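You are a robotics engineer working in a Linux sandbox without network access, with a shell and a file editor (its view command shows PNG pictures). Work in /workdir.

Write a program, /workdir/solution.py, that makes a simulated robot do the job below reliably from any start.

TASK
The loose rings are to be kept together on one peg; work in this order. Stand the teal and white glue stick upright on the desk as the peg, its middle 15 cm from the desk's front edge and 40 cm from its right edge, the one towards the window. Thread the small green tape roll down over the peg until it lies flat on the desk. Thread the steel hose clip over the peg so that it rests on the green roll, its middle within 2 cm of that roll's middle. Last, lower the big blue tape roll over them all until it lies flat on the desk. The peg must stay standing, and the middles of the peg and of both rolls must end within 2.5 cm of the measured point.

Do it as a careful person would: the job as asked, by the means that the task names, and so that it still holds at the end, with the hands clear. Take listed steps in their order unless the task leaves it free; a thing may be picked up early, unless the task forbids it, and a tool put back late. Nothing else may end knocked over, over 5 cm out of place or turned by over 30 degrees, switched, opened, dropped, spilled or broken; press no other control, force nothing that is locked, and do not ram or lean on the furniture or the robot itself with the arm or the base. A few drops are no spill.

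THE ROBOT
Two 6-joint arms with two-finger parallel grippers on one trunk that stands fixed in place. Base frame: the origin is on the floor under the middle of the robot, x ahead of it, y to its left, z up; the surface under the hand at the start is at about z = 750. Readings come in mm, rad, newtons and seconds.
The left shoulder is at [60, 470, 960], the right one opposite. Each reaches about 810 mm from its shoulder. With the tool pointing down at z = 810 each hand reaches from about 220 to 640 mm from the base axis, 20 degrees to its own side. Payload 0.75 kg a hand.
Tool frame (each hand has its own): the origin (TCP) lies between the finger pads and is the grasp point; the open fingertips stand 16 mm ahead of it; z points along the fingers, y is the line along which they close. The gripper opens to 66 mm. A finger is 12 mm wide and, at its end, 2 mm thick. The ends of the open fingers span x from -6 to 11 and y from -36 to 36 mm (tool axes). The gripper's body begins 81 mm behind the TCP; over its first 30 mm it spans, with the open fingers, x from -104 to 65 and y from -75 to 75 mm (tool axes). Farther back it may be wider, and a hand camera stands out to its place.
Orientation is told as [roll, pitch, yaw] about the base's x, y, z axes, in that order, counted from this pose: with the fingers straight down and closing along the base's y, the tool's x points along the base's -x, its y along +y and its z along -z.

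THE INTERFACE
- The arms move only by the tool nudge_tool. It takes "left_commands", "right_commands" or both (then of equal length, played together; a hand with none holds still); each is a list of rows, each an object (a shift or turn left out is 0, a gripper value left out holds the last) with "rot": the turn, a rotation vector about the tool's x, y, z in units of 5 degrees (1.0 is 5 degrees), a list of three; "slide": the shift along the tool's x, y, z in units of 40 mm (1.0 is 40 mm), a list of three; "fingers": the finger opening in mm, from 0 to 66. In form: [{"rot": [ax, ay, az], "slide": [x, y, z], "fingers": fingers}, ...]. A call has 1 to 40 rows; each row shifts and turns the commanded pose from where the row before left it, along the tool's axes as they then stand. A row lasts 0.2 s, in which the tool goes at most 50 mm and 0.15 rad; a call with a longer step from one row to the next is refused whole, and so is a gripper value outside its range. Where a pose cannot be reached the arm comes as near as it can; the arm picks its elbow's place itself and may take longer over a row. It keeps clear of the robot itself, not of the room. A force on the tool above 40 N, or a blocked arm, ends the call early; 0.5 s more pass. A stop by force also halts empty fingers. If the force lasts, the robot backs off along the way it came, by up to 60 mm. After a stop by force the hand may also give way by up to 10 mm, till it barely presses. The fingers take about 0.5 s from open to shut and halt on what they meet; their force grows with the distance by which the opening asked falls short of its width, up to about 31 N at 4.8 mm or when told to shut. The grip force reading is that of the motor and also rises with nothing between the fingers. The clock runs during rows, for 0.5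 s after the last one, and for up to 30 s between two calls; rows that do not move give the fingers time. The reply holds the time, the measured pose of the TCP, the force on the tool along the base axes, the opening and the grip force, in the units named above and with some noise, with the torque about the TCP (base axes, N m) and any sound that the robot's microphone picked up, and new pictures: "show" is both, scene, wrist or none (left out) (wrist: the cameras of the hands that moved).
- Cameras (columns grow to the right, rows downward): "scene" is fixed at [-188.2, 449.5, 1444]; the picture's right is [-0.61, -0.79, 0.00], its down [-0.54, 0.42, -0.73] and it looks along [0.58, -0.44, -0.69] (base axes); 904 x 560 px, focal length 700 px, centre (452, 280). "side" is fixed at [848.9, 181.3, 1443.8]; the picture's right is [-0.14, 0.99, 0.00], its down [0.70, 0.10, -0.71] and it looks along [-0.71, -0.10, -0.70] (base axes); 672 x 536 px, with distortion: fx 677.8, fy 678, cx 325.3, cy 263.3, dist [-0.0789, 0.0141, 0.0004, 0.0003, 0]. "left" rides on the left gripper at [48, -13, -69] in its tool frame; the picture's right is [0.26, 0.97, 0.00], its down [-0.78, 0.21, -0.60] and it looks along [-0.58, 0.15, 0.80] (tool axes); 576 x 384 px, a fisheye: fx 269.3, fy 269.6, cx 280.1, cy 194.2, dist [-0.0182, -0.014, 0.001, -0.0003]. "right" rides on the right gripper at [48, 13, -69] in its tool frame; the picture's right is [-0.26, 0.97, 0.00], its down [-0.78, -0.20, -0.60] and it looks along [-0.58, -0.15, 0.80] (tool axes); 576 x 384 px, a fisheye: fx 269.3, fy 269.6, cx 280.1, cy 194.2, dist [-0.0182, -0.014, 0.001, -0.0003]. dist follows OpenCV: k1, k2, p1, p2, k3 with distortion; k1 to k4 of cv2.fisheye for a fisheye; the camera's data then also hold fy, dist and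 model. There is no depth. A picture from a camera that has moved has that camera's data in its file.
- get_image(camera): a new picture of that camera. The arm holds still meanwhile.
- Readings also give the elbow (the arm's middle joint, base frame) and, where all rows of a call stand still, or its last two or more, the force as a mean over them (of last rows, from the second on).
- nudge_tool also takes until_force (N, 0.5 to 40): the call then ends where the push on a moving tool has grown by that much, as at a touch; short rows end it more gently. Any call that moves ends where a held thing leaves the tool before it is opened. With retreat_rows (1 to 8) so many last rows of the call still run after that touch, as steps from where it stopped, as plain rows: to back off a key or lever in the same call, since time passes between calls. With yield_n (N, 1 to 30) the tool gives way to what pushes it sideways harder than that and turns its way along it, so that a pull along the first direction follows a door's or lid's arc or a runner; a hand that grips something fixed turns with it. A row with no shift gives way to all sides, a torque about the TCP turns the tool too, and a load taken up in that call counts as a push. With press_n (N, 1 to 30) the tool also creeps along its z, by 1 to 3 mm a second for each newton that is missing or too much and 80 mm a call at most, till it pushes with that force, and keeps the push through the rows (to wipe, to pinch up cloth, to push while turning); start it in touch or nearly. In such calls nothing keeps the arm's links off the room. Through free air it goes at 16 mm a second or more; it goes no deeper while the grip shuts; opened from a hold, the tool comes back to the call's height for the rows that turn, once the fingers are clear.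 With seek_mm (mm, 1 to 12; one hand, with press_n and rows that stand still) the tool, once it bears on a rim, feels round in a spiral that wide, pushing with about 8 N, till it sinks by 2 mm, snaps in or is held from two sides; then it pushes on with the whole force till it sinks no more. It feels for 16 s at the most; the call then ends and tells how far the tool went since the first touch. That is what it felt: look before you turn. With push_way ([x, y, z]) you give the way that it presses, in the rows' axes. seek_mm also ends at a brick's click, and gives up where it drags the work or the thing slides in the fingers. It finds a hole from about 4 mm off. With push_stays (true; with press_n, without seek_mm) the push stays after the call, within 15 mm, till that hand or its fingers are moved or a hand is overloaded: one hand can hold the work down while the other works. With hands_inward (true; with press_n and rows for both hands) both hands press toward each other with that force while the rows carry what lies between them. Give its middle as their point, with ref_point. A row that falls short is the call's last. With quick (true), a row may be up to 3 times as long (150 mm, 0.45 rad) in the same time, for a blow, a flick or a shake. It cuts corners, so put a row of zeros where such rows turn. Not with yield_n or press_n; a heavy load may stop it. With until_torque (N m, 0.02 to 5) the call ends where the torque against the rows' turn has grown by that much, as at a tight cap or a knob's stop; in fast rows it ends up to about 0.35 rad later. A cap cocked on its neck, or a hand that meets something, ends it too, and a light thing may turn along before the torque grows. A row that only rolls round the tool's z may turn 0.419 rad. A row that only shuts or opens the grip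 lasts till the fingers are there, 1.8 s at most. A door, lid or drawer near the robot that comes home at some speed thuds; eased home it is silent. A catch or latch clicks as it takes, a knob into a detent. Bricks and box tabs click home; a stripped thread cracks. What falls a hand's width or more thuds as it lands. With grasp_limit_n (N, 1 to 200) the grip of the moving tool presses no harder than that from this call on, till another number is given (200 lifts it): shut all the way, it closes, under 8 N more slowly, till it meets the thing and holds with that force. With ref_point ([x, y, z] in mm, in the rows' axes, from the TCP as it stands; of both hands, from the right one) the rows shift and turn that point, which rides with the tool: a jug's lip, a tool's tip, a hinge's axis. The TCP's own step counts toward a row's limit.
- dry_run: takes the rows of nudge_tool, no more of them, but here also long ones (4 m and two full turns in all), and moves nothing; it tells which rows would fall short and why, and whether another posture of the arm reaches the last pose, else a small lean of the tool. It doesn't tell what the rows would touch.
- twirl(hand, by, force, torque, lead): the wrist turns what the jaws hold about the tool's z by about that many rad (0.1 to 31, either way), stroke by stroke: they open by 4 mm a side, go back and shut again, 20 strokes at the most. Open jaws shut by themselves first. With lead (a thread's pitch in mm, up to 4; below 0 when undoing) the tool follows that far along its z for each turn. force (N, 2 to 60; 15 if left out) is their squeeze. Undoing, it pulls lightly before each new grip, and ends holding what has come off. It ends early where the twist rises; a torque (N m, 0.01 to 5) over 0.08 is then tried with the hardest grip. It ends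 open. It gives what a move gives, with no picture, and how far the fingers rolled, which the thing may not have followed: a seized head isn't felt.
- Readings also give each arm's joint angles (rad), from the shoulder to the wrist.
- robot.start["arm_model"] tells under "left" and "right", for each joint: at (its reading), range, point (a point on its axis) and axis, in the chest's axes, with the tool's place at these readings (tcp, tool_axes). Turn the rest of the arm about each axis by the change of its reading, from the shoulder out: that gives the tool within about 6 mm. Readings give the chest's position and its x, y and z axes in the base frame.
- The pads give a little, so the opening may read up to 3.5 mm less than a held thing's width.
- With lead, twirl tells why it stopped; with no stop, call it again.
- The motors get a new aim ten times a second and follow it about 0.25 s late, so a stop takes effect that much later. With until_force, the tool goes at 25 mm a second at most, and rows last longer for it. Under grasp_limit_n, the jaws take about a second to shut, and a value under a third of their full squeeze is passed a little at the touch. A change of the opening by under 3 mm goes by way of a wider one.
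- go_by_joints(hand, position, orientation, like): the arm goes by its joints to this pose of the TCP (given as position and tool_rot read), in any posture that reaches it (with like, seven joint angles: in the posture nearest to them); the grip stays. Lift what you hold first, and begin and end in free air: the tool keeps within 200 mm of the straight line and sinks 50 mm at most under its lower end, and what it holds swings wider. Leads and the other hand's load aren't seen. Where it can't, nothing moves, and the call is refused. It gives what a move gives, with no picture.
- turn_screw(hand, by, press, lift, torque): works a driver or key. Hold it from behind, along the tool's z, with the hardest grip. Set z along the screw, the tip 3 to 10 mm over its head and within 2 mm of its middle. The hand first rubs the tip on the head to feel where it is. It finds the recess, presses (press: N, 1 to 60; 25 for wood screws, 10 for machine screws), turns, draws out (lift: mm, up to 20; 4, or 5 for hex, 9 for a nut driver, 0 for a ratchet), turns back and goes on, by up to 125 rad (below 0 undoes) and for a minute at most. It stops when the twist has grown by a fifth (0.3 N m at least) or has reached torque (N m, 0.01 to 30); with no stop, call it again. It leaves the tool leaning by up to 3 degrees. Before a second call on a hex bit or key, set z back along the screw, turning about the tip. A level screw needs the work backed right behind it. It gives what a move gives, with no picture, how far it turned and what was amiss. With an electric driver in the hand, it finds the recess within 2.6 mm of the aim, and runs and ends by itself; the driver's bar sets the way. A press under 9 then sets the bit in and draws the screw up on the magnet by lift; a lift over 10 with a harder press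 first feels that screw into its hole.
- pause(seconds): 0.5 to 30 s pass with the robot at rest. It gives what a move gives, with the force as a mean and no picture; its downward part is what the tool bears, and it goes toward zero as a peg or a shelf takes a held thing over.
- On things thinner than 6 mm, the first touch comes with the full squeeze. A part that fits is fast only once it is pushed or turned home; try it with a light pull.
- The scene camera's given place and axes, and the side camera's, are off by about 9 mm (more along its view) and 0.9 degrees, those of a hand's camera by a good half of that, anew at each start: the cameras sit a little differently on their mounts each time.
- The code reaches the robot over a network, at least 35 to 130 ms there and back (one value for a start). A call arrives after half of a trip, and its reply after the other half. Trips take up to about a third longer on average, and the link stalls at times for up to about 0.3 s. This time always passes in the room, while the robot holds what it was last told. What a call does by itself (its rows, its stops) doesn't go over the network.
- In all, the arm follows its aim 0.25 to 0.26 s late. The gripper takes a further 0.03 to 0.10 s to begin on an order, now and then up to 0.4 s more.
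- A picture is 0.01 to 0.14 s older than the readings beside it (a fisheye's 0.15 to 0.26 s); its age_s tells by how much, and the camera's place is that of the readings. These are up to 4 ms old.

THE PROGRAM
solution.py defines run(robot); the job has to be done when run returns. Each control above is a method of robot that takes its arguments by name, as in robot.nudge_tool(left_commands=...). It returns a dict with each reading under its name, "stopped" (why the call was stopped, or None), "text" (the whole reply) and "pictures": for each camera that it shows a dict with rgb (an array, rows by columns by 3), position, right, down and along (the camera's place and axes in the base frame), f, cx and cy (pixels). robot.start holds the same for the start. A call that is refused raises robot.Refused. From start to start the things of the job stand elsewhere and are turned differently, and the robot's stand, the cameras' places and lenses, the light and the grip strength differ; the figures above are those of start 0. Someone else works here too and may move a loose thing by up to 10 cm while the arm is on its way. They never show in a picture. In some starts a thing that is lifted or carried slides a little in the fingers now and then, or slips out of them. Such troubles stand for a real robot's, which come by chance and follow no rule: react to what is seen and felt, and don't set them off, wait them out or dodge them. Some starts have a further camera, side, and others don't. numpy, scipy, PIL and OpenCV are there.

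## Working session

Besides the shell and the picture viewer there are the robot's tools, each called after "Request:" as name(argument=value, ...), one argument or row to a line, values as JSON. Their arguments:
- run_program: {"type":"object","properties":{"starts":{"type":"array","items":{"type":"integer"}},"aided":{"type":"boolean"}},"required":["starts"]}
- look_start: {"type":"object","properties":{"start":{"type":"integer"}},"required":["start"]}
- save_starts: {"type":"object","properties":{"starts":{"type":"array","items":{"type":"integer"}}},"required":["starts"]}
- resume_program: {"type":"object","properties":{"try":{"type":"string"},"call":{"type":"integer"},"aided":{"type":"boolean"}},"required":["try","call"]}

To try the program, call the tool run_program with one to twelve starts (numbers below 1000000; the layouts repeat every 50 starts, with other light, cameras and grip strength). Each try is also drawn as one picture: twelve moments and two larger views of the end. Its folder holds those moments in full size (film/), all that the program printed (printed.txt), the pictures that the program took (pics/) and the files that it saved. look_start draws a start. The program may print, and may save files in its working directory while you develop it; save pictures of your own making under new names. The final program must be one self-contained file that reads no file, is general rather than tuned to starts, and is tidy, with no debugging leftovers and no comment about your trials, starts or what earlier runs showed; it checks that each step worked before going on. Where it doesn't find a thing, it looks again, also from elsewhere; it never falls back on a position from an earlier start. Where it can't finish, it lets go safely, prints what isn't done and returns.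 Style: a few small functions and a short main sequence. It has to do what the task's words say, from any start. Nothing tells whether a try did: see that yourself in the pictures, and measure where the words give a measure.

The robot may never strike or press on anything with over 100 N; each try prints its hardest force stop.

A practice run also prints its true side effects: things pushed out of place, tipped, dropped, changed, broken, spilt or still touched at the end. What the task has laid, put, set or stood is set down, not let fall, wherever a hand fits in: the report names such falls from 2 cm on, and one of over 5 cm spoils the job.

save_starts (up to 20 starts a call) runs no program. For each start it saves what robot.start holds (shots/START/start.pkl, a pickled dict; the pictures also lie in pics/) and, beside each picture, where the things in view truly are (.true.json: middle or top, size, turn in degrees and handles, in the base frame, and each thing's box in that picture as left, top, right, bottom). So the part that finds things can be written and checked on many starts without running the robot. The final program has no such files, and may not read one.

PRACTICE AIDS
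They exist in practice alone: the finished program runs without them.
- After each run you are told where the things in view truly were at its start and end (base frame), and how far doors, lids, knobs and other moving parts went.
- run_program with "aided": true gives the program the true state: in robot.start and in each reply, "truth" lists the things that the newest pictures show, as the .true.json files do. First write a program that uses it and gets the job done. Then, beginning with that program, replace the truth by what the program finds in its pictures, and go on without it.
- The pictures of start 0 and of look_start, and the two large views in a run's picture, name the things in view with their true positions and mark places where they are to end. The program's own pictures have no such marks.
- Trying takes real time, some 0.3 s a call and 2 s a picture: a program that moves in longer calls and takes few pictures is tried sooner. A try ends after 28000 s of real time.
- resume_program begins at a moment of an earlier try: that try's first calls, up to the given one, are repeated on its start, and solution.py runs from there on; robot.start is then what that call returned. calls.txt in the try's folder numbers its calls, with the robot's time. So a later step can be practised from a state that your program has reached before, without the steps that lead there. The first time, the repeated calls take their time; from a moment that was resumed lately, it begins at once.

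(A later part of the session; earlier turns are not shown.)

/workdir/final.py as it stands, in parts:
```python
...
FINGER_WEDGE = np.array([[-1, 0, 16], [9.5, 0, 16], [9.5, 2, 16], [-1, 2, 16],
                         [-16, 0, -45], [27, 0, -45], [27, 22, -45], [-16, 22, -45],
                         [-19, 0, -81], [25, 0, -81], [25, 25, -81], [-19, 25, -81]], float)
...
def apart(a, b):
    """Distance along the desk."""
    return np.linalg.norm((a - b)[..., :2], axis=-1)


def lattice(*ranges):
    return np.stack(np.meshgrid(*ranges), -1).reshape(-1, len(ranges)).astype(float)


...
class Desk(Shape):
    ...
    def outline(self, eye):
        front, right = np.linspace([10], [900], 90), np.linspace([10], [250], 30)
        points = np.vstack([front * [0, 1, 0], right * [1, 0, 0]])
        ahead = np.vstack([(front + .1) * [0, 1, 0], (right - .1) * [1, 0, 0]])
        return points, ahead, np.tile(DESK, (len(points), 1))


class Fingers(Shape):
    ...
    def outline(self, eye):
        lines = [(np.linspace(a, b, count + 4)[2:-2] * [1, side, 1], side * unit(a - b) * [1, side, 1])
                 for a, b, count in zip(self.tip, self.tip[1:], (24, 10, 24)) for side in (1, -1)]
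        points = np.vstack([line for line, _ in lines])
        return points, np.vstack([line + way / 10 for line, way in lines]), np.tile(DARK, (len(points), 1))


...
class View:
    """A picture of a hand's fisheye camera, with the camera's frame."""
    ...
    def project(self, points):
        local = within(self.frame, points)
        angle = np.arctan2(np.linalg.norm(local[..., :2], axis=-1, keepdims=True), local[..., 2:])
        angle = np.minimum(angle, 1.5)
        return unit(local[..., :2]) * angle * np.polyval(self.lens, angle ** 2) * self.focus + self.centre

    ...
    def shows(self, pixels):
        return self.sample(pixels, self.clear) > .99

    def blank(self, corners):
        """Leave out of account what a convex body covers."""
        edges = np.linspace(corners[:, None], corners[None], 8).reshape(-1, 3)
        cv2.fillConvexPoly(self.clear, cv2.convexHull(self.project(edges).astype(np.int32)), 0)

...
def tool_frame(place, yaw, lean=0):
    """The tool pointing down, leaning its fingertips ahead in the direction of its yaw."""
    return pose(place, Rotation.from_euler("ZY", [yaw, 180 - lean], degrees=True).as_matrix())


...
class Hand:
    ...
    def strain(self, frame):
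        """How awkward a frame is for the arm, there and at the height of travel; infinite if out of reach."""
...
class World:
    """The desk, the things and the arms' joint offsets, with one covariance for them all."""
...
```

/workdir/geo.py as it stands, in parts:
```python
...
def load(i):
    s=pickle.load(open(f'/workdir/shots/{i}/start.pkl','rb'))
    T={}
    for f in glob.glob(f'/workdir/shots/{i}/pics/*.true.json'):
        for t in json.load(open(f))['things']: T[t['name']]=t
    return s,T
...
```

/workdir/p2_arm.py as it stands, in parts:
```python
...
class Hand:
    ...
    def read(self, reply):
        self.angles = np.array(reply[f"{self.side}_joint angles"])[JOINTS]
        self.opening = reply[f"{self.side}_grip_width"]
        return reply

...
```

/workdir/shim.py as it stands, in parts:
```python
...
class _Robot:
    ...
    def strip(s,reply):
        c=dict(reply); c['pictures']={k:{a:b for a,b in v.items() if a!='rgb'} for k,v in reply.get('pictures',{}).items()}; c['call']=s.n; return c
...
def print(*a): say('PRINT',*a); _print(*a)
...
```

View /workdir/tmp/a.png

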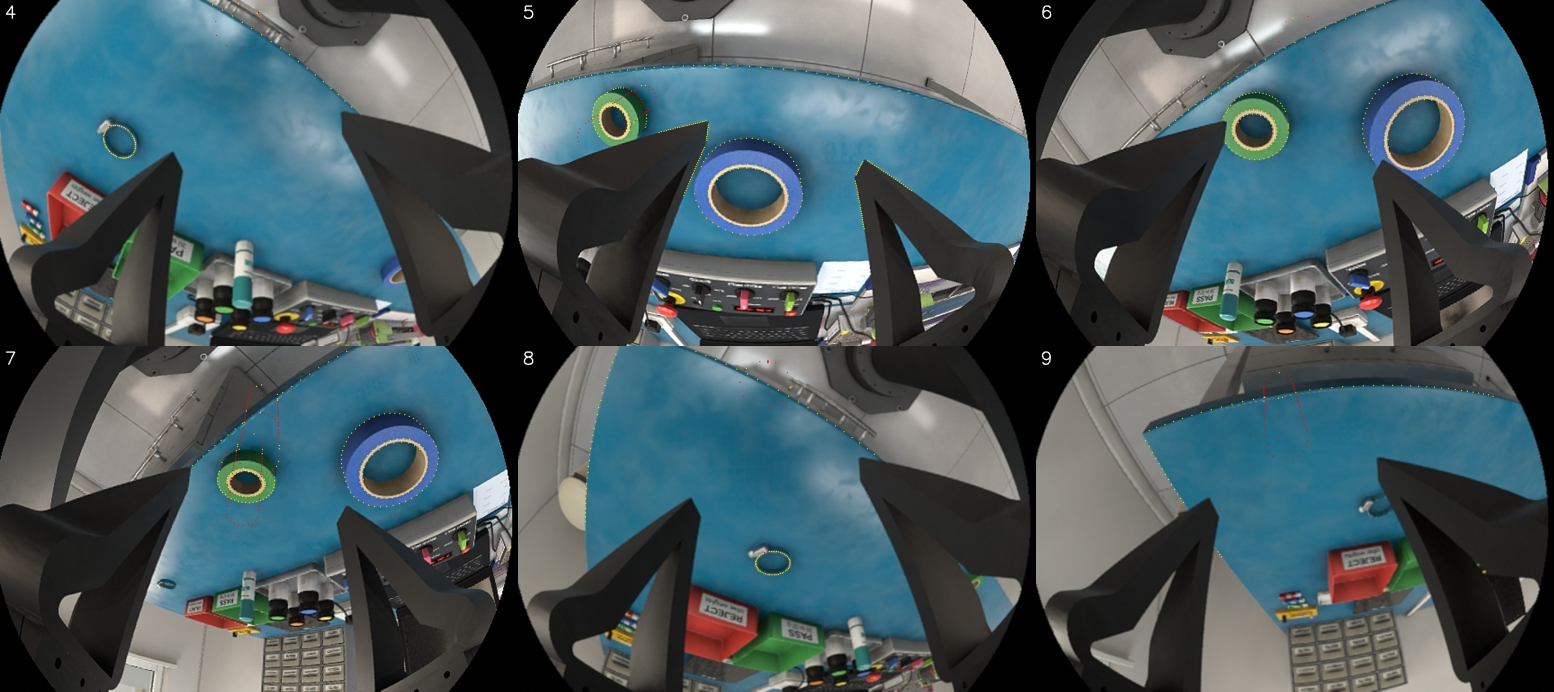

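```bash
cd /workdir && cat > seg.sh <<'E'
#!/bin/sh
# seg.sh RUN first last : log lines of looks first..last
awk -v a=$2 -v b=$3 '/^look /{n=$2} n>=a&&n<=b' runs/$1/out.txt | sed 's/| offsets.*//; s/^ *//; s/  */ /g' | cut -c1-${4:-200}
E
chmod +x seg.sh; ./seg.sh 014_start11 81 85; echo; ./seg.sh 014_start13 75 81 | grep -v "^best\|fit desk"; echo; ./seg.sh 014_start8 39 41;  ./seg.sh 014_start12 38 38
```

```text
look 81 right [283.7 75.9 780.8] ['blue ']
fit desk vis 0.11 match 1.00 shift [-0.5 0. -0.1] [-0. 0. 0.]
fit blue t vis 0.83 match 0.72 shift [ 0.5 -0.2 -0.7] [ 0.1 -0.1 0.3]
seen blue err[-6.2 -3. -0.6] 
fingers 0 -> 15.5
look 82 right [282.2 75.7 779.7] []
fit blue t vis 0.68 match 0.71 shift [-2.5 -2.3 0.4] [-0.2 0.4 0. ]
fit desk vis 0.33 match 0.62 shift [-1.3 0.1 -0.4] [0. 0.1 0. ]
seen blue err[-6.8 -2.6 -0.3] 
!!! stopped stopped in row 12 (right hand): the held thing left the tool; the commanded pose is now the measured one
PRINT the blue tape roll slipped out of the fingers
glide right [281.7 78.2 900. ] yaw 55 lean 25 err [ -0.6 -4. -16.8] t=313
glide right [281.1 74.1 900. ] yaw 55 lean 23 err [0.2 0.6 0.5] t=314
glide right [ 330. -300. 900.] yaw 45 lean 0 err [-1.7 2. 4.5] t=318
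look 83 right [ 328.3 -298. 904.5] ['blue ']
fit desk vis 0.70 match 0.97 shift [-0.1 -0.6 0.1] [-0.1 0.1 0.3]
best blue t 0.08 [ 450.7 -131.3 750. ] 27420 0.3s
seen desk err[-8. -0.1 -0. ] 
glide right [ 330. -130. 900.] yaw 50 lean 0 err [ 1.6 -1.9 -2.3] t=322
look 84 right [ 331.6 -131.9 897.7] ['blue ']
fit desk vis 0.47 match 0.98 shift [0.1 0. 0. ] [ 0. -0. 0.1]
fit green vis 0.19 match 1.00 shift [0. 0.1 0.4] [ 0. -0. -0.]
best blue t 0.73 [308.5 50.1 750. ] 24597 0.3s
fit blue t vis 1.00 match 0.96 shift [-0. -0.4 0.8] [0.1 0.2 0.6]
seen desk err[-8. -0.1 -0. ]; green err[-7.7 -2.5 -0.2]; blue err[-7.5 -2. 0. ] 
== pick right blue tape roll [272. 79.3 781.8] yaw 51 lean 25 call 216
glide right [237. 36.7 900. ] yaw 51 lean 25 err [ 1.4 0.7 -0.2] t=327
fingers 40 -> 40.1
look 85 right [238.6 38.3 899.7] ['blue ']
fit desk vis 0.35 match 1.00 shift [-1.1 0.1 -0.5] [ 0.1 0.1 -0.1]
fit glue s vis 0.80 match 0.93 shift [ 0.3 -0.5 1.8] [-0.2 0. -0.1]
fit green vis 0.56 match 0.78 shift [-0.1 0.2 -0.1] [-0.1 -0.1 -0. ]
fit hose c vis 0.75 match 0.89 shift [ 0.3 -0.2 -0.3] [ 0. -0. 0.1]
fit blue t vis 1.00 match 0.98 shift [ 1.4 -0.8 -1.7] [-0.1 0.1 1.5]
seen desk err[-8.2 -0.1 -0.1]; glue err[-6.6 -2.5 0.1]; green err[-7.8 -2.5 -0.2]; hose err[-8.6 -2.9 -0.5]; blue err[-7.5 -2.9 -0. ] 
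glide right [271.9 78.3 900. ] yaw 51 lean 25 err [0.3 0. 0.1] t=330
glide right [271.9 78.3 851.8] yaw 51 lean 25 err [ 0.8 -2.2 -1.9] t=332

look 75 right [338.8 127.7 782.1] []
fit blue t vis 0.57 match 0.78 shift [1.4 1.2 1. ] [ 0.3 -0.2 0. ]
seen blue err[-1.1 -0.3 0.9] 
glide right [338.8 127.7 900. ] yaw 41 lean 30 err [ -0.8 -3.1 -11.2] t=284
glide right [338. 124.6 900. ] yaw 41 lean 29 err [-0.1 -0. -0.8] t=285
== place right blue tape roll [446.3 -85.6 781.7] yaw 70 lean 30 call 199
look 76 right [337.9 124.6 899.2] []
fit blue t vis 0.57 match 0.78 shift [ 0.1 0.1 -0. ] [0. 0.1 0. ]
seen blue err[-1.3 -1. 0.4] 
!!! stopped stopped in row 9 (right hand): the held thing left the tool; the commanded pose is now the measured one
PRINT the blue tape roll slipped out of the fingers
glide right [ 330. -300. 900.] yaw 45 lean 0 err [ 1.6 4.7 -0.6] t=292
look 77 right [ 331.6 -295.3 899.4] ['blue ']
seen desk err[ 2.3 2.8 -0.1] 
glide right [ 330. -130. 900.] yaw 50 lean 0 err [ 1.1 -3.7 -3.6] t=296
look 78 right [ 331.1 -133.7 896.4] ['blue ']
fit blue t vis 1.00 match 0.16 shift [-0.9 -0.3 1.1] [ 0.1 -0. -0.1]
seen desk err[ 2.3 2.8 -0.1] 
glide right [ 300. -380. 980.] yaw 20 lean 0 err [0.9 2.2 2.1] t=301
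glide left [320. 330. 900.] yaw -10 lean 0 err [-4. 3.2 -5.1] t=303
look 79 left [316. 333.2 894.9] ['blue ']
seen desk err[ 2.3 2.8 -0.1] 
glide left [315. 332.7 900. ] yaw -11 lean -1 err [ 2.2 -1.2 2.1] t=305
glide left [330. 220. 900.] yaw -45 lean 0 err [-2.6 2.3 -1.8] t=308
look 80 left [327.4 222.3 898.2] ['blue ']
fit blue t vis 0.48 match 0.98 shift [ 1. -1.4 -0.7] [-0. 0.1 -0.3]
seen desk err[ 2.3 2.8 -0.1]; blue err[-0.6 -0.8 -0. ] 
== pick right blue tape roll [448.1 33.4 781.7] yaw 70 lean 25 call 211
glide left [300. 380. 980.] yaw -20 lean 0 err [ 1.1 -0.9 4.3] t=312
glide right [429. -18.3 900. ] yaw 70 lean 25 err [ 0.3 -1.7 -6. ] t=317
fingers 40 -> 40.2
look 81 right [429.3 -18.1 893.5] ['blue ']
fit blue t vis 1.00 match 0.97 shift [-1.3 1.5 -0.5] [0.1 0.2 0.9]
seen desk err[ 2.3 2.7 -0.1]; blue err[-1.3 0.2 -0. ] 
glide right [429.4 -18.4 900. ] yaw 69 lean 23 err [-0.4 -1.2 -2.7] t=320
glide right [447.4 34.4 900. ] yaw 70 lean 25 err [ 1.6 -0.9 2.2] t=322
glide right [447.4 34.4 851.7] yaw 70 lean 25 err [-0.4 0.8 0.6] t=324

look 39 right [ 430.8 -310.3 841.8] ['hose ']
fit green vis 0.29 match 1.00 shift [ 0. -0.2 0.5] [-0. -0. 0.]
fit hose c vis 1.00 match 1.00 shift [ 0.4 0. -1.5] [-0. 0.2 0.4]
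seen green err[-0.4 -1.3 -0.2]; hose err[ 1.7 -0.4 -0.3] 
glide right [ 430.1 -312.1 810. ] yaw 20 lean 5 err [ 0.2 -0.3 0.5] t=164
look 40 right [ 430.3 -312.4 810.5] ['hose ']
fit hose c vis 1.00 match 0.02 shift [0. 0. 0.] [0. 0. 0.]
best hose c 0.19 [ 534.1 -254.3 750. ] 19038 0.6s
seen 
PRINT the hose clip is not where it was
glide right [ 429.9 -312.5 900. ] yaw 20 lean 5 err [ 0.5 -1.4 -0.5] t=168
glide right [ 330. -300. 900.] yaw 45 lean 0 err [0.4 0.8 3.4] t=170
look 41 right [ 330.4 -299.2 903.4] ['hose ']
fit desk vis 0.26 match 1.00 shift [-1.5 -1. 0.3] [-0.1 0.1 -0. ]
fit glue s vis 0.43 match 0.94 shift [0.6 0.4 1.4] [0.2 0.1 0.1]
fit green vis 0.47 match 1.00 shift [-0.2 -0.9 -0.1] [ 0. 0. -0.1]
best hose c 0.63 [ 378.3 -333.7 750. ] 28338 0.9s
fit hose c vis 1.00 match 1.00 shift [ 0.1 0. -1.6] [0. 0.1 0.6]
seen desk err[ 5.2 -0.3 -0. ]; glue err[-0.6 -0.6 0. ]; green err[-0.3 -1.4 -0.2]; hose err[ 2.6 -1. -0. ] 
== pick right hose clip [ 380.8 -332.4 770.3] yaw 25 lean 5 call 104
glide right [ 370.6 -337.1 900. ] yaw 25 lean 5 err [ 1.2 -0.7 -2.9] t=174
fingers 62 -> 62.0
look 38 right [ 443.2 -482.5 896.9] ['hose ']
fit hose c vis 1.00 match 0.12 shift [-1. -4.7 -0.3] [-0. 0. -0.3]
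best hose c 0.19 [ 502.5 -534.2 750. ] 24037 0.6s
seen 
PRINT the hose clip is not where it was
glide right [ 330. -300. 900.] yaw 45 lean 0 err [1.7 0.6 3.3] t=154
```

```bash
cd /workdir && cat > t_follow.py <<'E'
import sys,glob,re,numpy as np
for run in sorted(sum([glob.glob('runs/%s*'%a) for a in sys.argv[1:]],[])):
    L=open(run+'/out.txt').read().split('\n'); held=False; out=[]; first=0
    for i,l in enumerate(L):
        if l.strip().startswith('fingers 0'): held=True; first=1; w=l.split()[-1]; out.append('|'+w)
        elif l.strip().startswith('fingers') or 'slipped' in l: held=False
        if held and l.startswith('look'):
            m=re.match(r'\s+fit (\w+).*vis (\S+) match (\S+) shift \[(.*)\] \[(.*)\]',L[i+1])
            if not m: out.append('%s:none'%l.split()[1]); continue
            s,r=np.array(m[4].split(),float),np.array(m[5].split(),float)
            if float(m[3])<.6 or np.linalg.norm(s)>(4 if first else 2) or np.linalg.norm(r)>3: out.append('%s:%s m%s d%.1f r%.1f'%(l.split()[1],m[1][:2],m[3],np.linalg.norm(s),np.linalg.norm(r)))
            first=0
    print(run[5:],' '.join(out))
E
python3 t_follow.py 012 013 014; ls runs/014_start5/pics | head -5; python3 - <<'E'
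import pickle,numpy as np
s=pickle.load(open('/workdir/shots/0/start.pkl','rb'))
print(s['arm_model']['right']['range'], s['arm_model']['right']['axis'])
import sys; sys.path.insert(0,'/workdir')
import json,glob,collections
C=collections.Counter(); P=collections.defaultdict(list)
for i in range(40):
    T={}
    for f in glob.glob(f'/workdir/shots/{i}/pics/*.true.json'):
        d=json.load(open(f)); d=d if isinstance(d,list) else d.get('things',d)
        T.update({t['name']:t for t in d})
    c=np.array(T['teal desk front strip']['top'][:2])-[135,870]; C[tuple(c)]+=1
    for n in ('glue stick','insulating tape','hose clip','masking tape'):
        if n in T: P[n].append(np.array(T[n]['centre'][:2])-c)
print(C)
for n in P: print(n,len(P[n]),np.min(P[n],0),np.max(P[n],0))
E
```

```text
012_start0 |23.7 |23.5 |58.9 |39.1 64:ho m0.76 d1.6 r3.4 |17.9 |15.3
012_start2 |23.4 |23.4 |59.8 40:gr m0.80 d4.0 r0.3 |40.4 |17.3 |17.3
012_start3 |23.4 |60.5 |60.1 |40.5 60:ho m0.92 d2.0 r2.9 |17.7 |17.4
012_start4 |23.7 13:gl m0.50 d3.9 r7.8 14:gl m0.48 d4.4 r12.0 15:gl m0.45 d5.5 r4.4 16:gl m0.45 d5.7 r1.1 17:gl m0.46 d6.2 r4.5 18:gl m0.21 d2.1 r3.7 19:gl m0.54 d6.2 r4.7 |60.9 |40.2 |15.2 |15.9
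013_start2 |23.6 |23.3 |60.3 |40.4 |17.6 |15.1 95:bl m0.76 d6.0 r1.0
014_start10 |23.4 |60.6 |40.4 |15.7 |15.6
014_start11 |23.5 |60.5 |40.9 |15.3 |15.5 |15.4 96:bl m0.76 d4.3 r1.5
014_start12 |23.7 |60.9 |40.9 52:ho m0.55 d0.7 r2.4 53:ho m0.65 d2.2 r1.6 |15.7 |15.3
014_start13 |23.4 |23.4 28:gl m0.67 d2.4 r3.1 |60.6 |40.7 65:ho m0.65 d0.8 r3.6 |17.9 |15.0
014_start14 |23.4 |60.2 |40.4 |17.6 |17.9
014_start5 |23.4 |23.3 |58.7 |40.9 |16.4 |17.4
014_start6 |23.3 |60.6 31:gr m0.51 d0.7 r1.0 32:gr m0.51 d0.7 r1.0 33:gr m0.45 d0.7 r0.8 34:gr m0.52 d0.7 r0.9 35:gr m0.54 d0.6 r0.9 36:gr m0.51 d0.7 r0.9 37:gr m0.52 d0.7 r0.9 38:gr m0.49 d0.6 r0.9 |59.1 |39.0 65:ho m0.89 d2.1 r0.8 |17.1 |17.8
014_start7 
014_start8 |23.7 |59.6 |41.3 53:ho m0.67 d0.9 r4.3 55:ho m0.80 d3.3 r2.4 |15.4 |15.6 80:bl m0.47 d2.3 r0.2 81:bl m0.74 d3.1 r0.7 82:bl m0.51 d0.8 r1.0 83:bl m0.56 d0.9 r2.2 84:bl m0.56 d0.8 r1.1 85:bl m0.58 d0.8 r1.2 86:bl m0.57 d0.7 r0.8 87:bl m0.54 d0.7 r1.0 89:bl m0.55 d0.5 r1.7
014_start9 |23.3 |59.8 |40.6 |15.3 |15.2 85:bl m0.79 d3.6 r0.5
000_left.json
000_left.png
000_right.json
000_right.png
000_scene.json
[[-3.05433, 3.05433], [-1.81514, 1.22173], [0.0, 0.0], [0.03491, 3.10669], [-3.05433, 3.05433], [-1.8326, 2.19911], [-3.05433, 3.05433]] [[0.0, 0.0, 1.0], [-0.8728, 0.488, 0.0], [0.0, 0.0, 0.0], [-0.8728, 0.488, 0.0], [0.4877, 0.8722, 0.0375], [-0.8729, 0.488, 0.0011], [-0.0076, -0.0113, -0.9999]]
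Counter({(np.float64(250.0), np.float64(-470.0)): 16, (np.float64(250.0), np.float64(-520.0)): 8, (np.float64(250.0), np.float64(-420.0)): 7, (np.float64(300.0), np.float64(-470.0)): 4, (np.float64(300.0), np.float64(-420.0)): 3, (np.float64(300.0), np.float64(-520.0)): 2})
glue stick 40 [158. 430.] [239. 661.]
insulating tape 40 [ 28. 392.] [208. 648.]
hose clip 40 [ 43. 206.] [221. 381.]
masking tape 40 [ 44. 618.] [204. 837.]
```

```bash
cd /workdir && cat > ovs.py <<'E'
import sys,pickle,cv2,numpy as np
# ovs.py scale cols RUN:n,n RUN:n ...
sc,cols=float(sys.argv[1]),int(sys.argv[2]); ims=[]
for a in sys.argv[3:]:
    run,ns=a.split(':'); O=pickle.load(open('runs/%s/overlays.pkl'%run,'rb'))
    for n in ns.split(','): ims.append(cv2.resize(cv2.imdecode(O[int(n)-1],1),None,fx=sc,fy=sc,interpolation=cv2.INTER_AREA))
while len(ims)%cols: ims.append(ims[0]*0)
cv2.imwrite('tmp/a.png',np.vstack([np.hstack(ims[i:i+cols]) for i in range(0,len(ims),cols)]))
E
grep -n "hose" runs/014_start12/out.txt | head -6 | cut -c1-150; python3 ovs.py 0.68 2 012_start4:14 014_start6:33 014_start8:84 014_start12:52
```

```text
14:look 3 right [ 328.4 -302.6  898.7] ['blue ', 'green', 'glue ', 'hose ']
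21:    best hose c 0.21 [ 459.1 -489.   750. ] 27858 0.8s
22:    fit hose c vis 1.00 match 0.61 shift [-5.   0.6 -0.2] [ 0.2 -0.   0. ]
23:    seen desk err[-3.  -2.2 -0. ]; hose  err[ 126.6 -327.3    0. ] | offsets [ 0.5  0.1 -0.5 -2.2  1.8 -3.9]
215:== pick right hose clip [ 454.8 -485.2  770.3] yaw 0 lean 5 call 95
218:look 38 right [ 443.2 -482.5  896.9] ['hose ']
```

View /workdir/tmp/a.png

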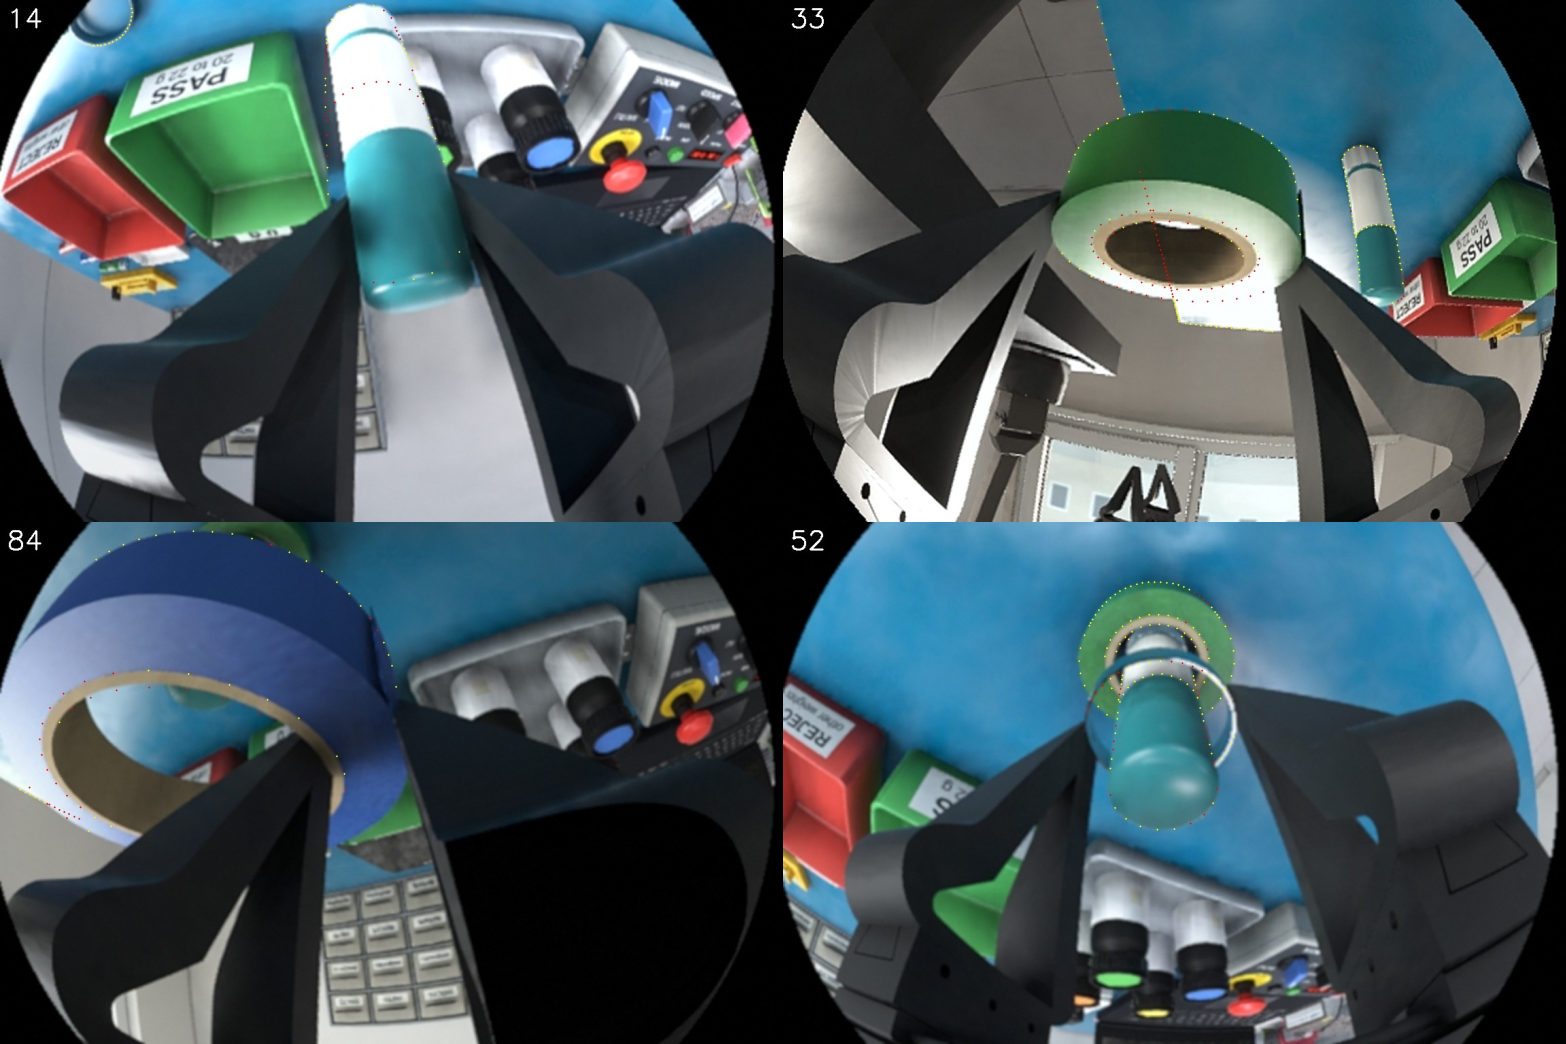

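```bash
cd /workdir && ls runs/014_start5/pics | sed -n '1,14p' | tr '\n' ' '; ls runs/014_start5/pics | wc -l; python3 - <<'E'
import pickle,json
log=pickle.load(open('/workdir/runs/012_start4/log.pkl','rb'))
looks=[r for n,k,r in log[1:] if r['pictures']]
print(len(looks),[r['call'] for r in looks[:5]])
for n in (11,12,13,14,15,18,19,20):
    r=looks[n-1]; print(n,r['right_position'],r['right_grip_width'],[{k:v for k,v in t.items() if k not in('name','box')} for t in r['truth'] if t['name']=='glue stick'])
print(looks[0]['pictures']['right'].keys())
E
./seg.sh 012_start4 12 20 | grep -v "fit hose\|fit green"
```

```text
000_left.json 000_left.png 000_right.json 000_right.png 000_scene.json 000_scene.png 000_side.json 000_side.png 004_right.json 004_right.png 006_right.json 006_right.png 009_right.json 009_right.png 218
109 [3, 5, 7, 9, 11]
11 [483.2, 29.1, 851.8] 65.9 [{'centre': [487.0, 36.0, 798.0], 'size': [25.0, 24.0, 97.0], 'yaw': 168.0, 'tilt': 0, 'foot_top_z': [750.0, 847.0]}]
12 [484.6, 30.9, 834.1] 65.9 [{'centre': [487.0, 36.0, 798.0], 'size': [25.0, 24.0, 97.0], 'yaw': 168.0, 'tilt': 0, 'foot_top_z': [750.0, 847.0]}]
13 [485.2, 33.8, 837.7] 23.7 [{'centre': [488.0, 40.0, 802.0], 'size': [25.0, 24.0, 97.0], 'yaw': 167.0, 'tilt': 1, 'foot_top_z': [754.0, 851.0]}]
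14 [483.2, 30.7, 901.0] 23.7 [{'centre': [486.0, 36.0, 865.0], 'size': [25.0, 24.0, 97.0], 'yaw': 167.0, 'tilt': 2, 'foot_top_z': [817.0, 914.0]}]
15 [399.5, -24.7, 902.9] 23.6 [{'centre': [402.0, -18.0, 868.0], 'size': [25.0, 24.0, 97.0], 'yaw': 166.0, 'tilt': 1, 'foot_top_z': [819.0, 916.0]}]
18 [399.1, -17.9, 860.4] 23.6 [{'centre': [402.0, -11.0, 825.0], 'size': [25.0, 24.0, 97.0], 'yaw': 166.0, 'tilt': 0, 'foot_top_z': [776.0, 874.0]}]
19 [398.5, -19.2, 845.1] 23.6 [{'centre': [401.0, -12.0, 810.0], 'size': [25.0, 24.0, 97.0], 'yaw': 166.0, 'tilt': 1, 'foot_top_z': [761.0, 858.0]}]
20 [399.9, -18.5, 834.2] 55.5 [{'centre': [402.0, -12.0, 798.0], 'size': [25.0, 24.0, 97.0], 'yaw': 166.0, 'tilt': 0, 'foot_top_z': [750.0, 847.0]}]
dict_keys(['position', 'right', 'down', 'along', 'f', 'cx', 'cy', 'fy', 'dist', 'model', 'age_s'])
look 12 right [487.3 30.1 832.9] ['glue ']
fit glue s vis 1.00 match 0.76 shift [-0.3 0.2 0.4] [ 0.1 -0.3 0.1]
seen glue err[ 2. -6.8 0.2]; hose err[ 1.2 -4.6 -0.2] 
fingers 0 -> 23.7
look 13 right [487.7 32.4 837.7] []
fit glue s vis 0.84 match 0.50 shift [2.6 2.8 0.7] [ 1.3 -7.7 -0.1]
seen hose err[ 1.3 -4.4 -0.2] 
glide right [487.9 33.1 900. ] yaw 11 lean 35 err [ -1.9 -4. -14. ] t=72
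glide right [486.1 29.1 900. ] yaw 11 lean 34 err [0. 0.5 0.1] t=73
== place right glue stick [400.6 -22.2 832.4] yaw 10 lean 35 call 37
look 14 right [486.1 29.6 900.1] []
fit glue s vis 0.86 match 0.48 shift [3.3 2.8 0.7] [ 2.2 -11.8 0.1]
seen hose err[ 1.3 -4.3 -0.2] 
glide right [400.6 -22.2 900. ] yaw 10 lean 35 err [ 1.7 -1.3 3.9] t=76
look 15 right [402.4 -23.5 903.9] []
fit glue s vis 0.89 match 0.45 shift [ 3.5 2.6 -3.3] [-0.5 4.4 -0. ]
seen hose err[ 1.8 -3.9 -0.2] 
glide right [401.5 -15.8 897.6] yaw 10 lean 35 err [-1. 0.5 5.5] t=78
glide right [401.5 -15.8 897.6] yaw 10 lean 35 err [0.8 0.1 0.5] t=80
look 16 right [402.4 -15.7 898.1] []
fit glue s vis 0.86 match 0.45 shift [ 4.1 2.9 -2.6] [-0.5 -1. -0. ]
seen hose err[ 1.8 -3.8 -0.2] 
glide right [401.7 -15.8 875.6] yaw 10 lean 35 err [-0.4 -0.4 0.5] t=82
look 17 right [401.2 -16.2 876.1] []
fit glue s vis 0.91 match 0.46 shift [ 4.2 2.7 -3.6] [-0.5 4.5 0. ]
seen hose err[ 2.3 -3.6 -0.2] 
glide right [402.3 -15.8 861.6] yaw 10 lean 35 err [ 1.1 -0.7 0. ] t=84
glide right [402.3 -15.8 861.6] yaw 10 lean 35 err [ 0.6 0.5 -0.1] t=85
look 18 right [402.9 -15.3 861.5] []
fit glue s vis 0.84 match 0.21 shift [-2.1 -0.1 0.4] [ 0.8 -3.6 -0. ]
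seen hose err[ 2.5 -3.4 -0.2] 
glide right [402.6 -15.7 847.6] yaw 10 lean 35 err [-0.6 -0.5 -1.1] t=87
look 19 right [402. -16.3 846.5] []
fit glue s vis 0.92 match 0.54 shift [ 4.3 2.6 -3.6] [-0.9 4.6 0. ]
seen hose err[ 2.7 -3.2 -0.2] 
glide right [402.9 -15.7 835. ] yaw 10 lean 35 err [0.3 0.1 1. ] t=90
fingers 55 -> 55.5
look 20 right [403.4 -15.7 836.2] []
fit glue s vis 0.99 match 0.71 shift [0.6 3.3 2.6] [ 0.3 -0.2 -0.2]
seen glue err[ 3.3 -5.4 0.1]; hose err[ 2. -4.7 -0.2] 
glide right [403.2 -17.2 900. ] yaw 10 lean 35 err [ 0.4 -0.5 -6.5] t=94
glide right [403.7 -17.7 900. ] yaw 10 lean 35 err [-0.3 -1. -0.6] t=95
```

```bash
cd /workdir && cat > t_posts.py <<'E'
import pickle,numpy as np,itertools
exec(open('final.py').read())
class R: pass
r=R(); r.start=pickle.load(open('shots/0/start.pkl','rb')); W=World(r)
pts=lattice(range(20,261,20),range(60,981,20),[0])
def cover(side,d,a,yaw):
    h=getattr(W,side)
    for c in itertools.product((245,305),(-525,-415)):
        if h.strain(tool_frame([c[0]+d,c[1]+a,900],yaw))>2.2: return None
    v=View(r.start['pictures'][side],h.mount)
    for s in (1,-1):
        w=(FINGER_WEDGE+[0,33,0])*[1,s,1]; v.blank(w[:8]); v.blank(w[4:])
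    v.frame=tool_frame([d,a,150],yaw)@h.mount; out=[]
    for t in (W.peg,W.clip):
        l,_,_=t.outline(v.eye-pts); vis=v.shows(v.project(pts[:,None]+l)).mean(1)
        out.append((vis>.8)&(np.linalg.norm(pts-v.eye,axis=1)<325)&((apart(pts,v.eye)>70)|(t is W.clip)))
    return np.array(out)
C={}
for side,As,yaws in (('right',range(60,481,40),range(-60,91,20)),('left',range(500,1001,40),range(-60,61,20))):
    for p in itertools.product([side],range(30,200,40),As,yaws):
        c=cover(*p)
        if c is not None: C[p]=c
print(len(C),'coverable',np.any(list(C.values()),0).mean(1))
d,a=pts[:,0],pts[:,1]
first=np.array([(d>150)&(d<245)&(a>420)&(a<670),(d<225)&(a>200)&(a<840)])*1.0; first[0]*=2
n=np.zeros_like(first)
for k in range(16):
    w=(first*3+np.array([[.3],[1]]))*(n==0)+(first*.3+.15)*(n==1)+.01*(n==2)
    p=max(C,key=lambda p:(w*C[p]).sum()); n+=C.pop(p)
    print(p,'first %.2f %.2f'%tuple(((n>0)*first).sum(1)/first.sum(1)),'all %.2f %.2f'%tuple((n>0).mean(1)),'twice %.2f %.2f'%tuple((n>1).mean(1)))
for m in n:
    print('\n'.join(''.join(str(int(min(x,9))) for x in row) for row in m.reshape(-1,13).T)); print()
E
python3 t_posts.py
```

```text
722 coverable [1. 1.]
('left', 70, 580, -20) first 0.67 0.48 all 0.20 0.28 twice 0.00 0.00
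('right', 110, 300, 80) first 0.82 0.79 all 0.36 0.49 twice 0.00 0.00
('left', 110, 740, -40) first 0.97 0.90 all 0.52 0.65 twice 0.05 0.11
('right', 110, 380, 0) first 0.97 0.98 all 0.64 0.74 twice 0.12 0.28
('left', 70, 780, -20) first 0.97 1.00 all 0.72 0.83 twice 0.21 0.39
('right', 110, 180, -20) first 0.97 1.00 all 0.84 0.94 twice 0.23 0.45
('left', 110, 580, -40) first 1.00 1.00 all 0.86 0.95 twice 0.35 0.59
('left', 190, 820, 60) first 1.00 1.00 all 0.91 0.98 twice 0.44 0.69
('right', 70, 220, 20) first 1.00 1.00 all 0.93 0.99 twice 0.56 0.81
('right', 150, 260, 40) first 1.00 1.00 all 0.94 0.99 twice 0.65 0.88
('left', 110, 660, 0) first 1.00 1.00 all 0.96 1.00 twice 0.71 0.91
('left', 150, 900, 40) first 1.00 1.00 all 0.97 1.00 twice 0.77 0.96
('right', 30, 140, 80) first 1.00 1.00 all 0.98 1.00 twice 0.83 0.97
('left', 70, 540, 60) first 1.00 1.00 all 0.99 1.00 twice 0.86 0.98
('right', 30, 420, 0) first 1.00 1.00 all 0.99 1.00 twice 0.91 0.98
('left', 150, 700, 40) first 1.00 1.00 all 1.00 1.00 twice 0.93 0.99
12222012233444221322223213322233222222223223211
22222123333345334322233212443233333223334333311
22221222322324122222222201221344453323334333221
33332322223223233322321422212223254333433322222
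22233233333222222222322343322224444444344411222
22231122334432322223332555332124565433433221221
22232232233323333332433543334344555432333121221
12232232224445333332443222234444555533222222221
22332234333355533334443222235445554423423233222
23332233333334533343443222434456555343444433322
23332232233333322333433222334344455343343223322
33332332223432222232222222334322455434433223222
12222212213322222221021111222222335343212221222

22332223344444335555434445554333233434344323321
23333434444555444555434445555544454445444423332
23333443444546555434434445555555665445544433322
33333444433444444443335555555544665556443333222
23333444445543444333443555544446675556444532222
23333434566653433334443555554456676656445443222
22323344465645433334544555554466666674445443322
23333233445555443333444433344555666555434334442
33333234333466544334543322226556555555544333342
33333233333355454344443322345456555456544433332
33333243333443433244433223334355555554544333322
33333443333442232233223233334423456644453223222
12222322213332222222122122222322336443332221222
```

```bash
cd /workdir && for s in 5 6 9 10 13; do awk '/^== place right (blue|green)/{print; c=0; on=1; next} /^== /{on=0} on&&/^look/{c++; if(c>=2&&c<=4) printf "\n  look%s:",$2} on&&c>=2&&c<=4&&/fit/{printf " %s %s/%s",$2,$(($3=="vis")?4:5),$(($3=="vis")?6:7)} on&&c==5&&/^look/{print ""}' runs/014_start$s/out.txt | cut -c1-130; done; python3 ovs.py 0.45 3 014_start5:96,97,102 014_start9:82,83,89
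```

```text
== place right green tape roll [395.  -15.9 773.2] yaw 10 lean 30 call 112

  look46: green 0.90/0.76 hose 1.00/0.92
  look47: green 0.90/0.74 glue 0.53/0.82
  look48: green 0.90/0.72 glue 0.53/0.90
== place right blue tape roll [437.2 -40.2 781.5] yaw 60 lean 25 call 235

  look96: blue 0.43/0.73 desk 0.26/0.09 glue 0.45/0.85
  look97: blue 0.43/0.73 desk 0.24/0.33
  look98: blue 0.43/0.71 desk 0.23/0.39 glue 0.14/0.91
== place right green tape roll [446.6 -67.2 773.8] yaw 50 lean 20 call 145

  look48: green 0.91/0.72 desk 0.18/1.00
  look49: green 0.91/0.77 desk 0.17/1.00 glue 0.70/0.91
  look50: green 0.91/0.72 glue 0.50/0.95
== place right blue tape roll [399.2 -58.2 781.7] yaw 80 lean 25 call 282

  look99: blue 0.66/0.74 desk 0.17/1.00
  look100: blue 0.67/0.75 desk 0.17/1.00 green 0.24/0.96 hose 0.21/1.00
  look101: blue 0.67/0.74 desk 0.16/1.00 green 0.18/1.00
== place right green tape roll [ 403.  -117.9  773.4] yaw 10 lean 20 call 69

  look28: green 0.90/0.73 glue 0.15/1.00 hose 0.65/1.00
  look29: green 0.90/0.74 glue 0.70/0.96
  look30: green 0.90/0.74 glue 0.61/0.96
== place right blue tape roll [402.5 -69.3 781.6] yaw -0 lean 25 call 211

  look82: blue 0.65/0.79 desk 0.12/1.00
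  look83: blue 0.65/0.79 green 0.31/0.82 hose 0.40/0.75
  look84: blue 0.65/0.78 green 0.33/0.77 hose 0.27/1.00
== place right green tape roll [396.6 -66.  773.7] yaw 30 lean 20 call 71

  look29: green 0.92/0.76 hose 1.00/0.90
  look30: green 0.92/0.77 glue 0.69/0.94 hose 1.00/0.92
  look31: green 0.92/0.74 glue 0.59/0.98 hose 1.00/0.94 blue 0.64/0.98
== place right blue tape roll [397.1 -16.4 782.1] yaw -0 lean 25 call 187

  look79: blue 0.67/0.77 desk 0.12/1.00
  look80: blue 0.67/0.78 green 0.30/0.81 hose 0.33/0.94
  look81: blue 0.67/0.78 green 0.30/0.94 hose 0.23/0.75
== place right green tape roll [400.2 -65.9 773.4] yaw -10 lean 30 call 110

  look44: green 0.89/0.74 desk 0.22/1.00 glue 0.27/0.86 hose 1.00/0.98
  look45: green 0.89/0.83 desk 0.15/1.00 glue 0.73/0.76 hose 0.65/1.00
  look46: green 0.89/0.74 desk 0.14/1.00 glue 0.72/0.74 hose 0.90/0.98
== place right blue tape roll [446.3 -85.6 781.7] yaw 70 lean 30 call 199

  look77: desk 0.71/1.00
  look78: desk 0.48/1.00 blue 1.00/0.16
  look79: desk 0.28/0.94
== place right blue tape roll [443.2 -92.1 781.8] yaw 60 lean 25 call 230

  look88: blue 0.53/0.80 desk 0.39/0.27 glue 0.43/0.91
  look89: blue 0.53/0.78 desk 0.28/0.37
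  look90: blue 0.53/0.78 desk 0.26/0.62 glue 0.14/0.91
```

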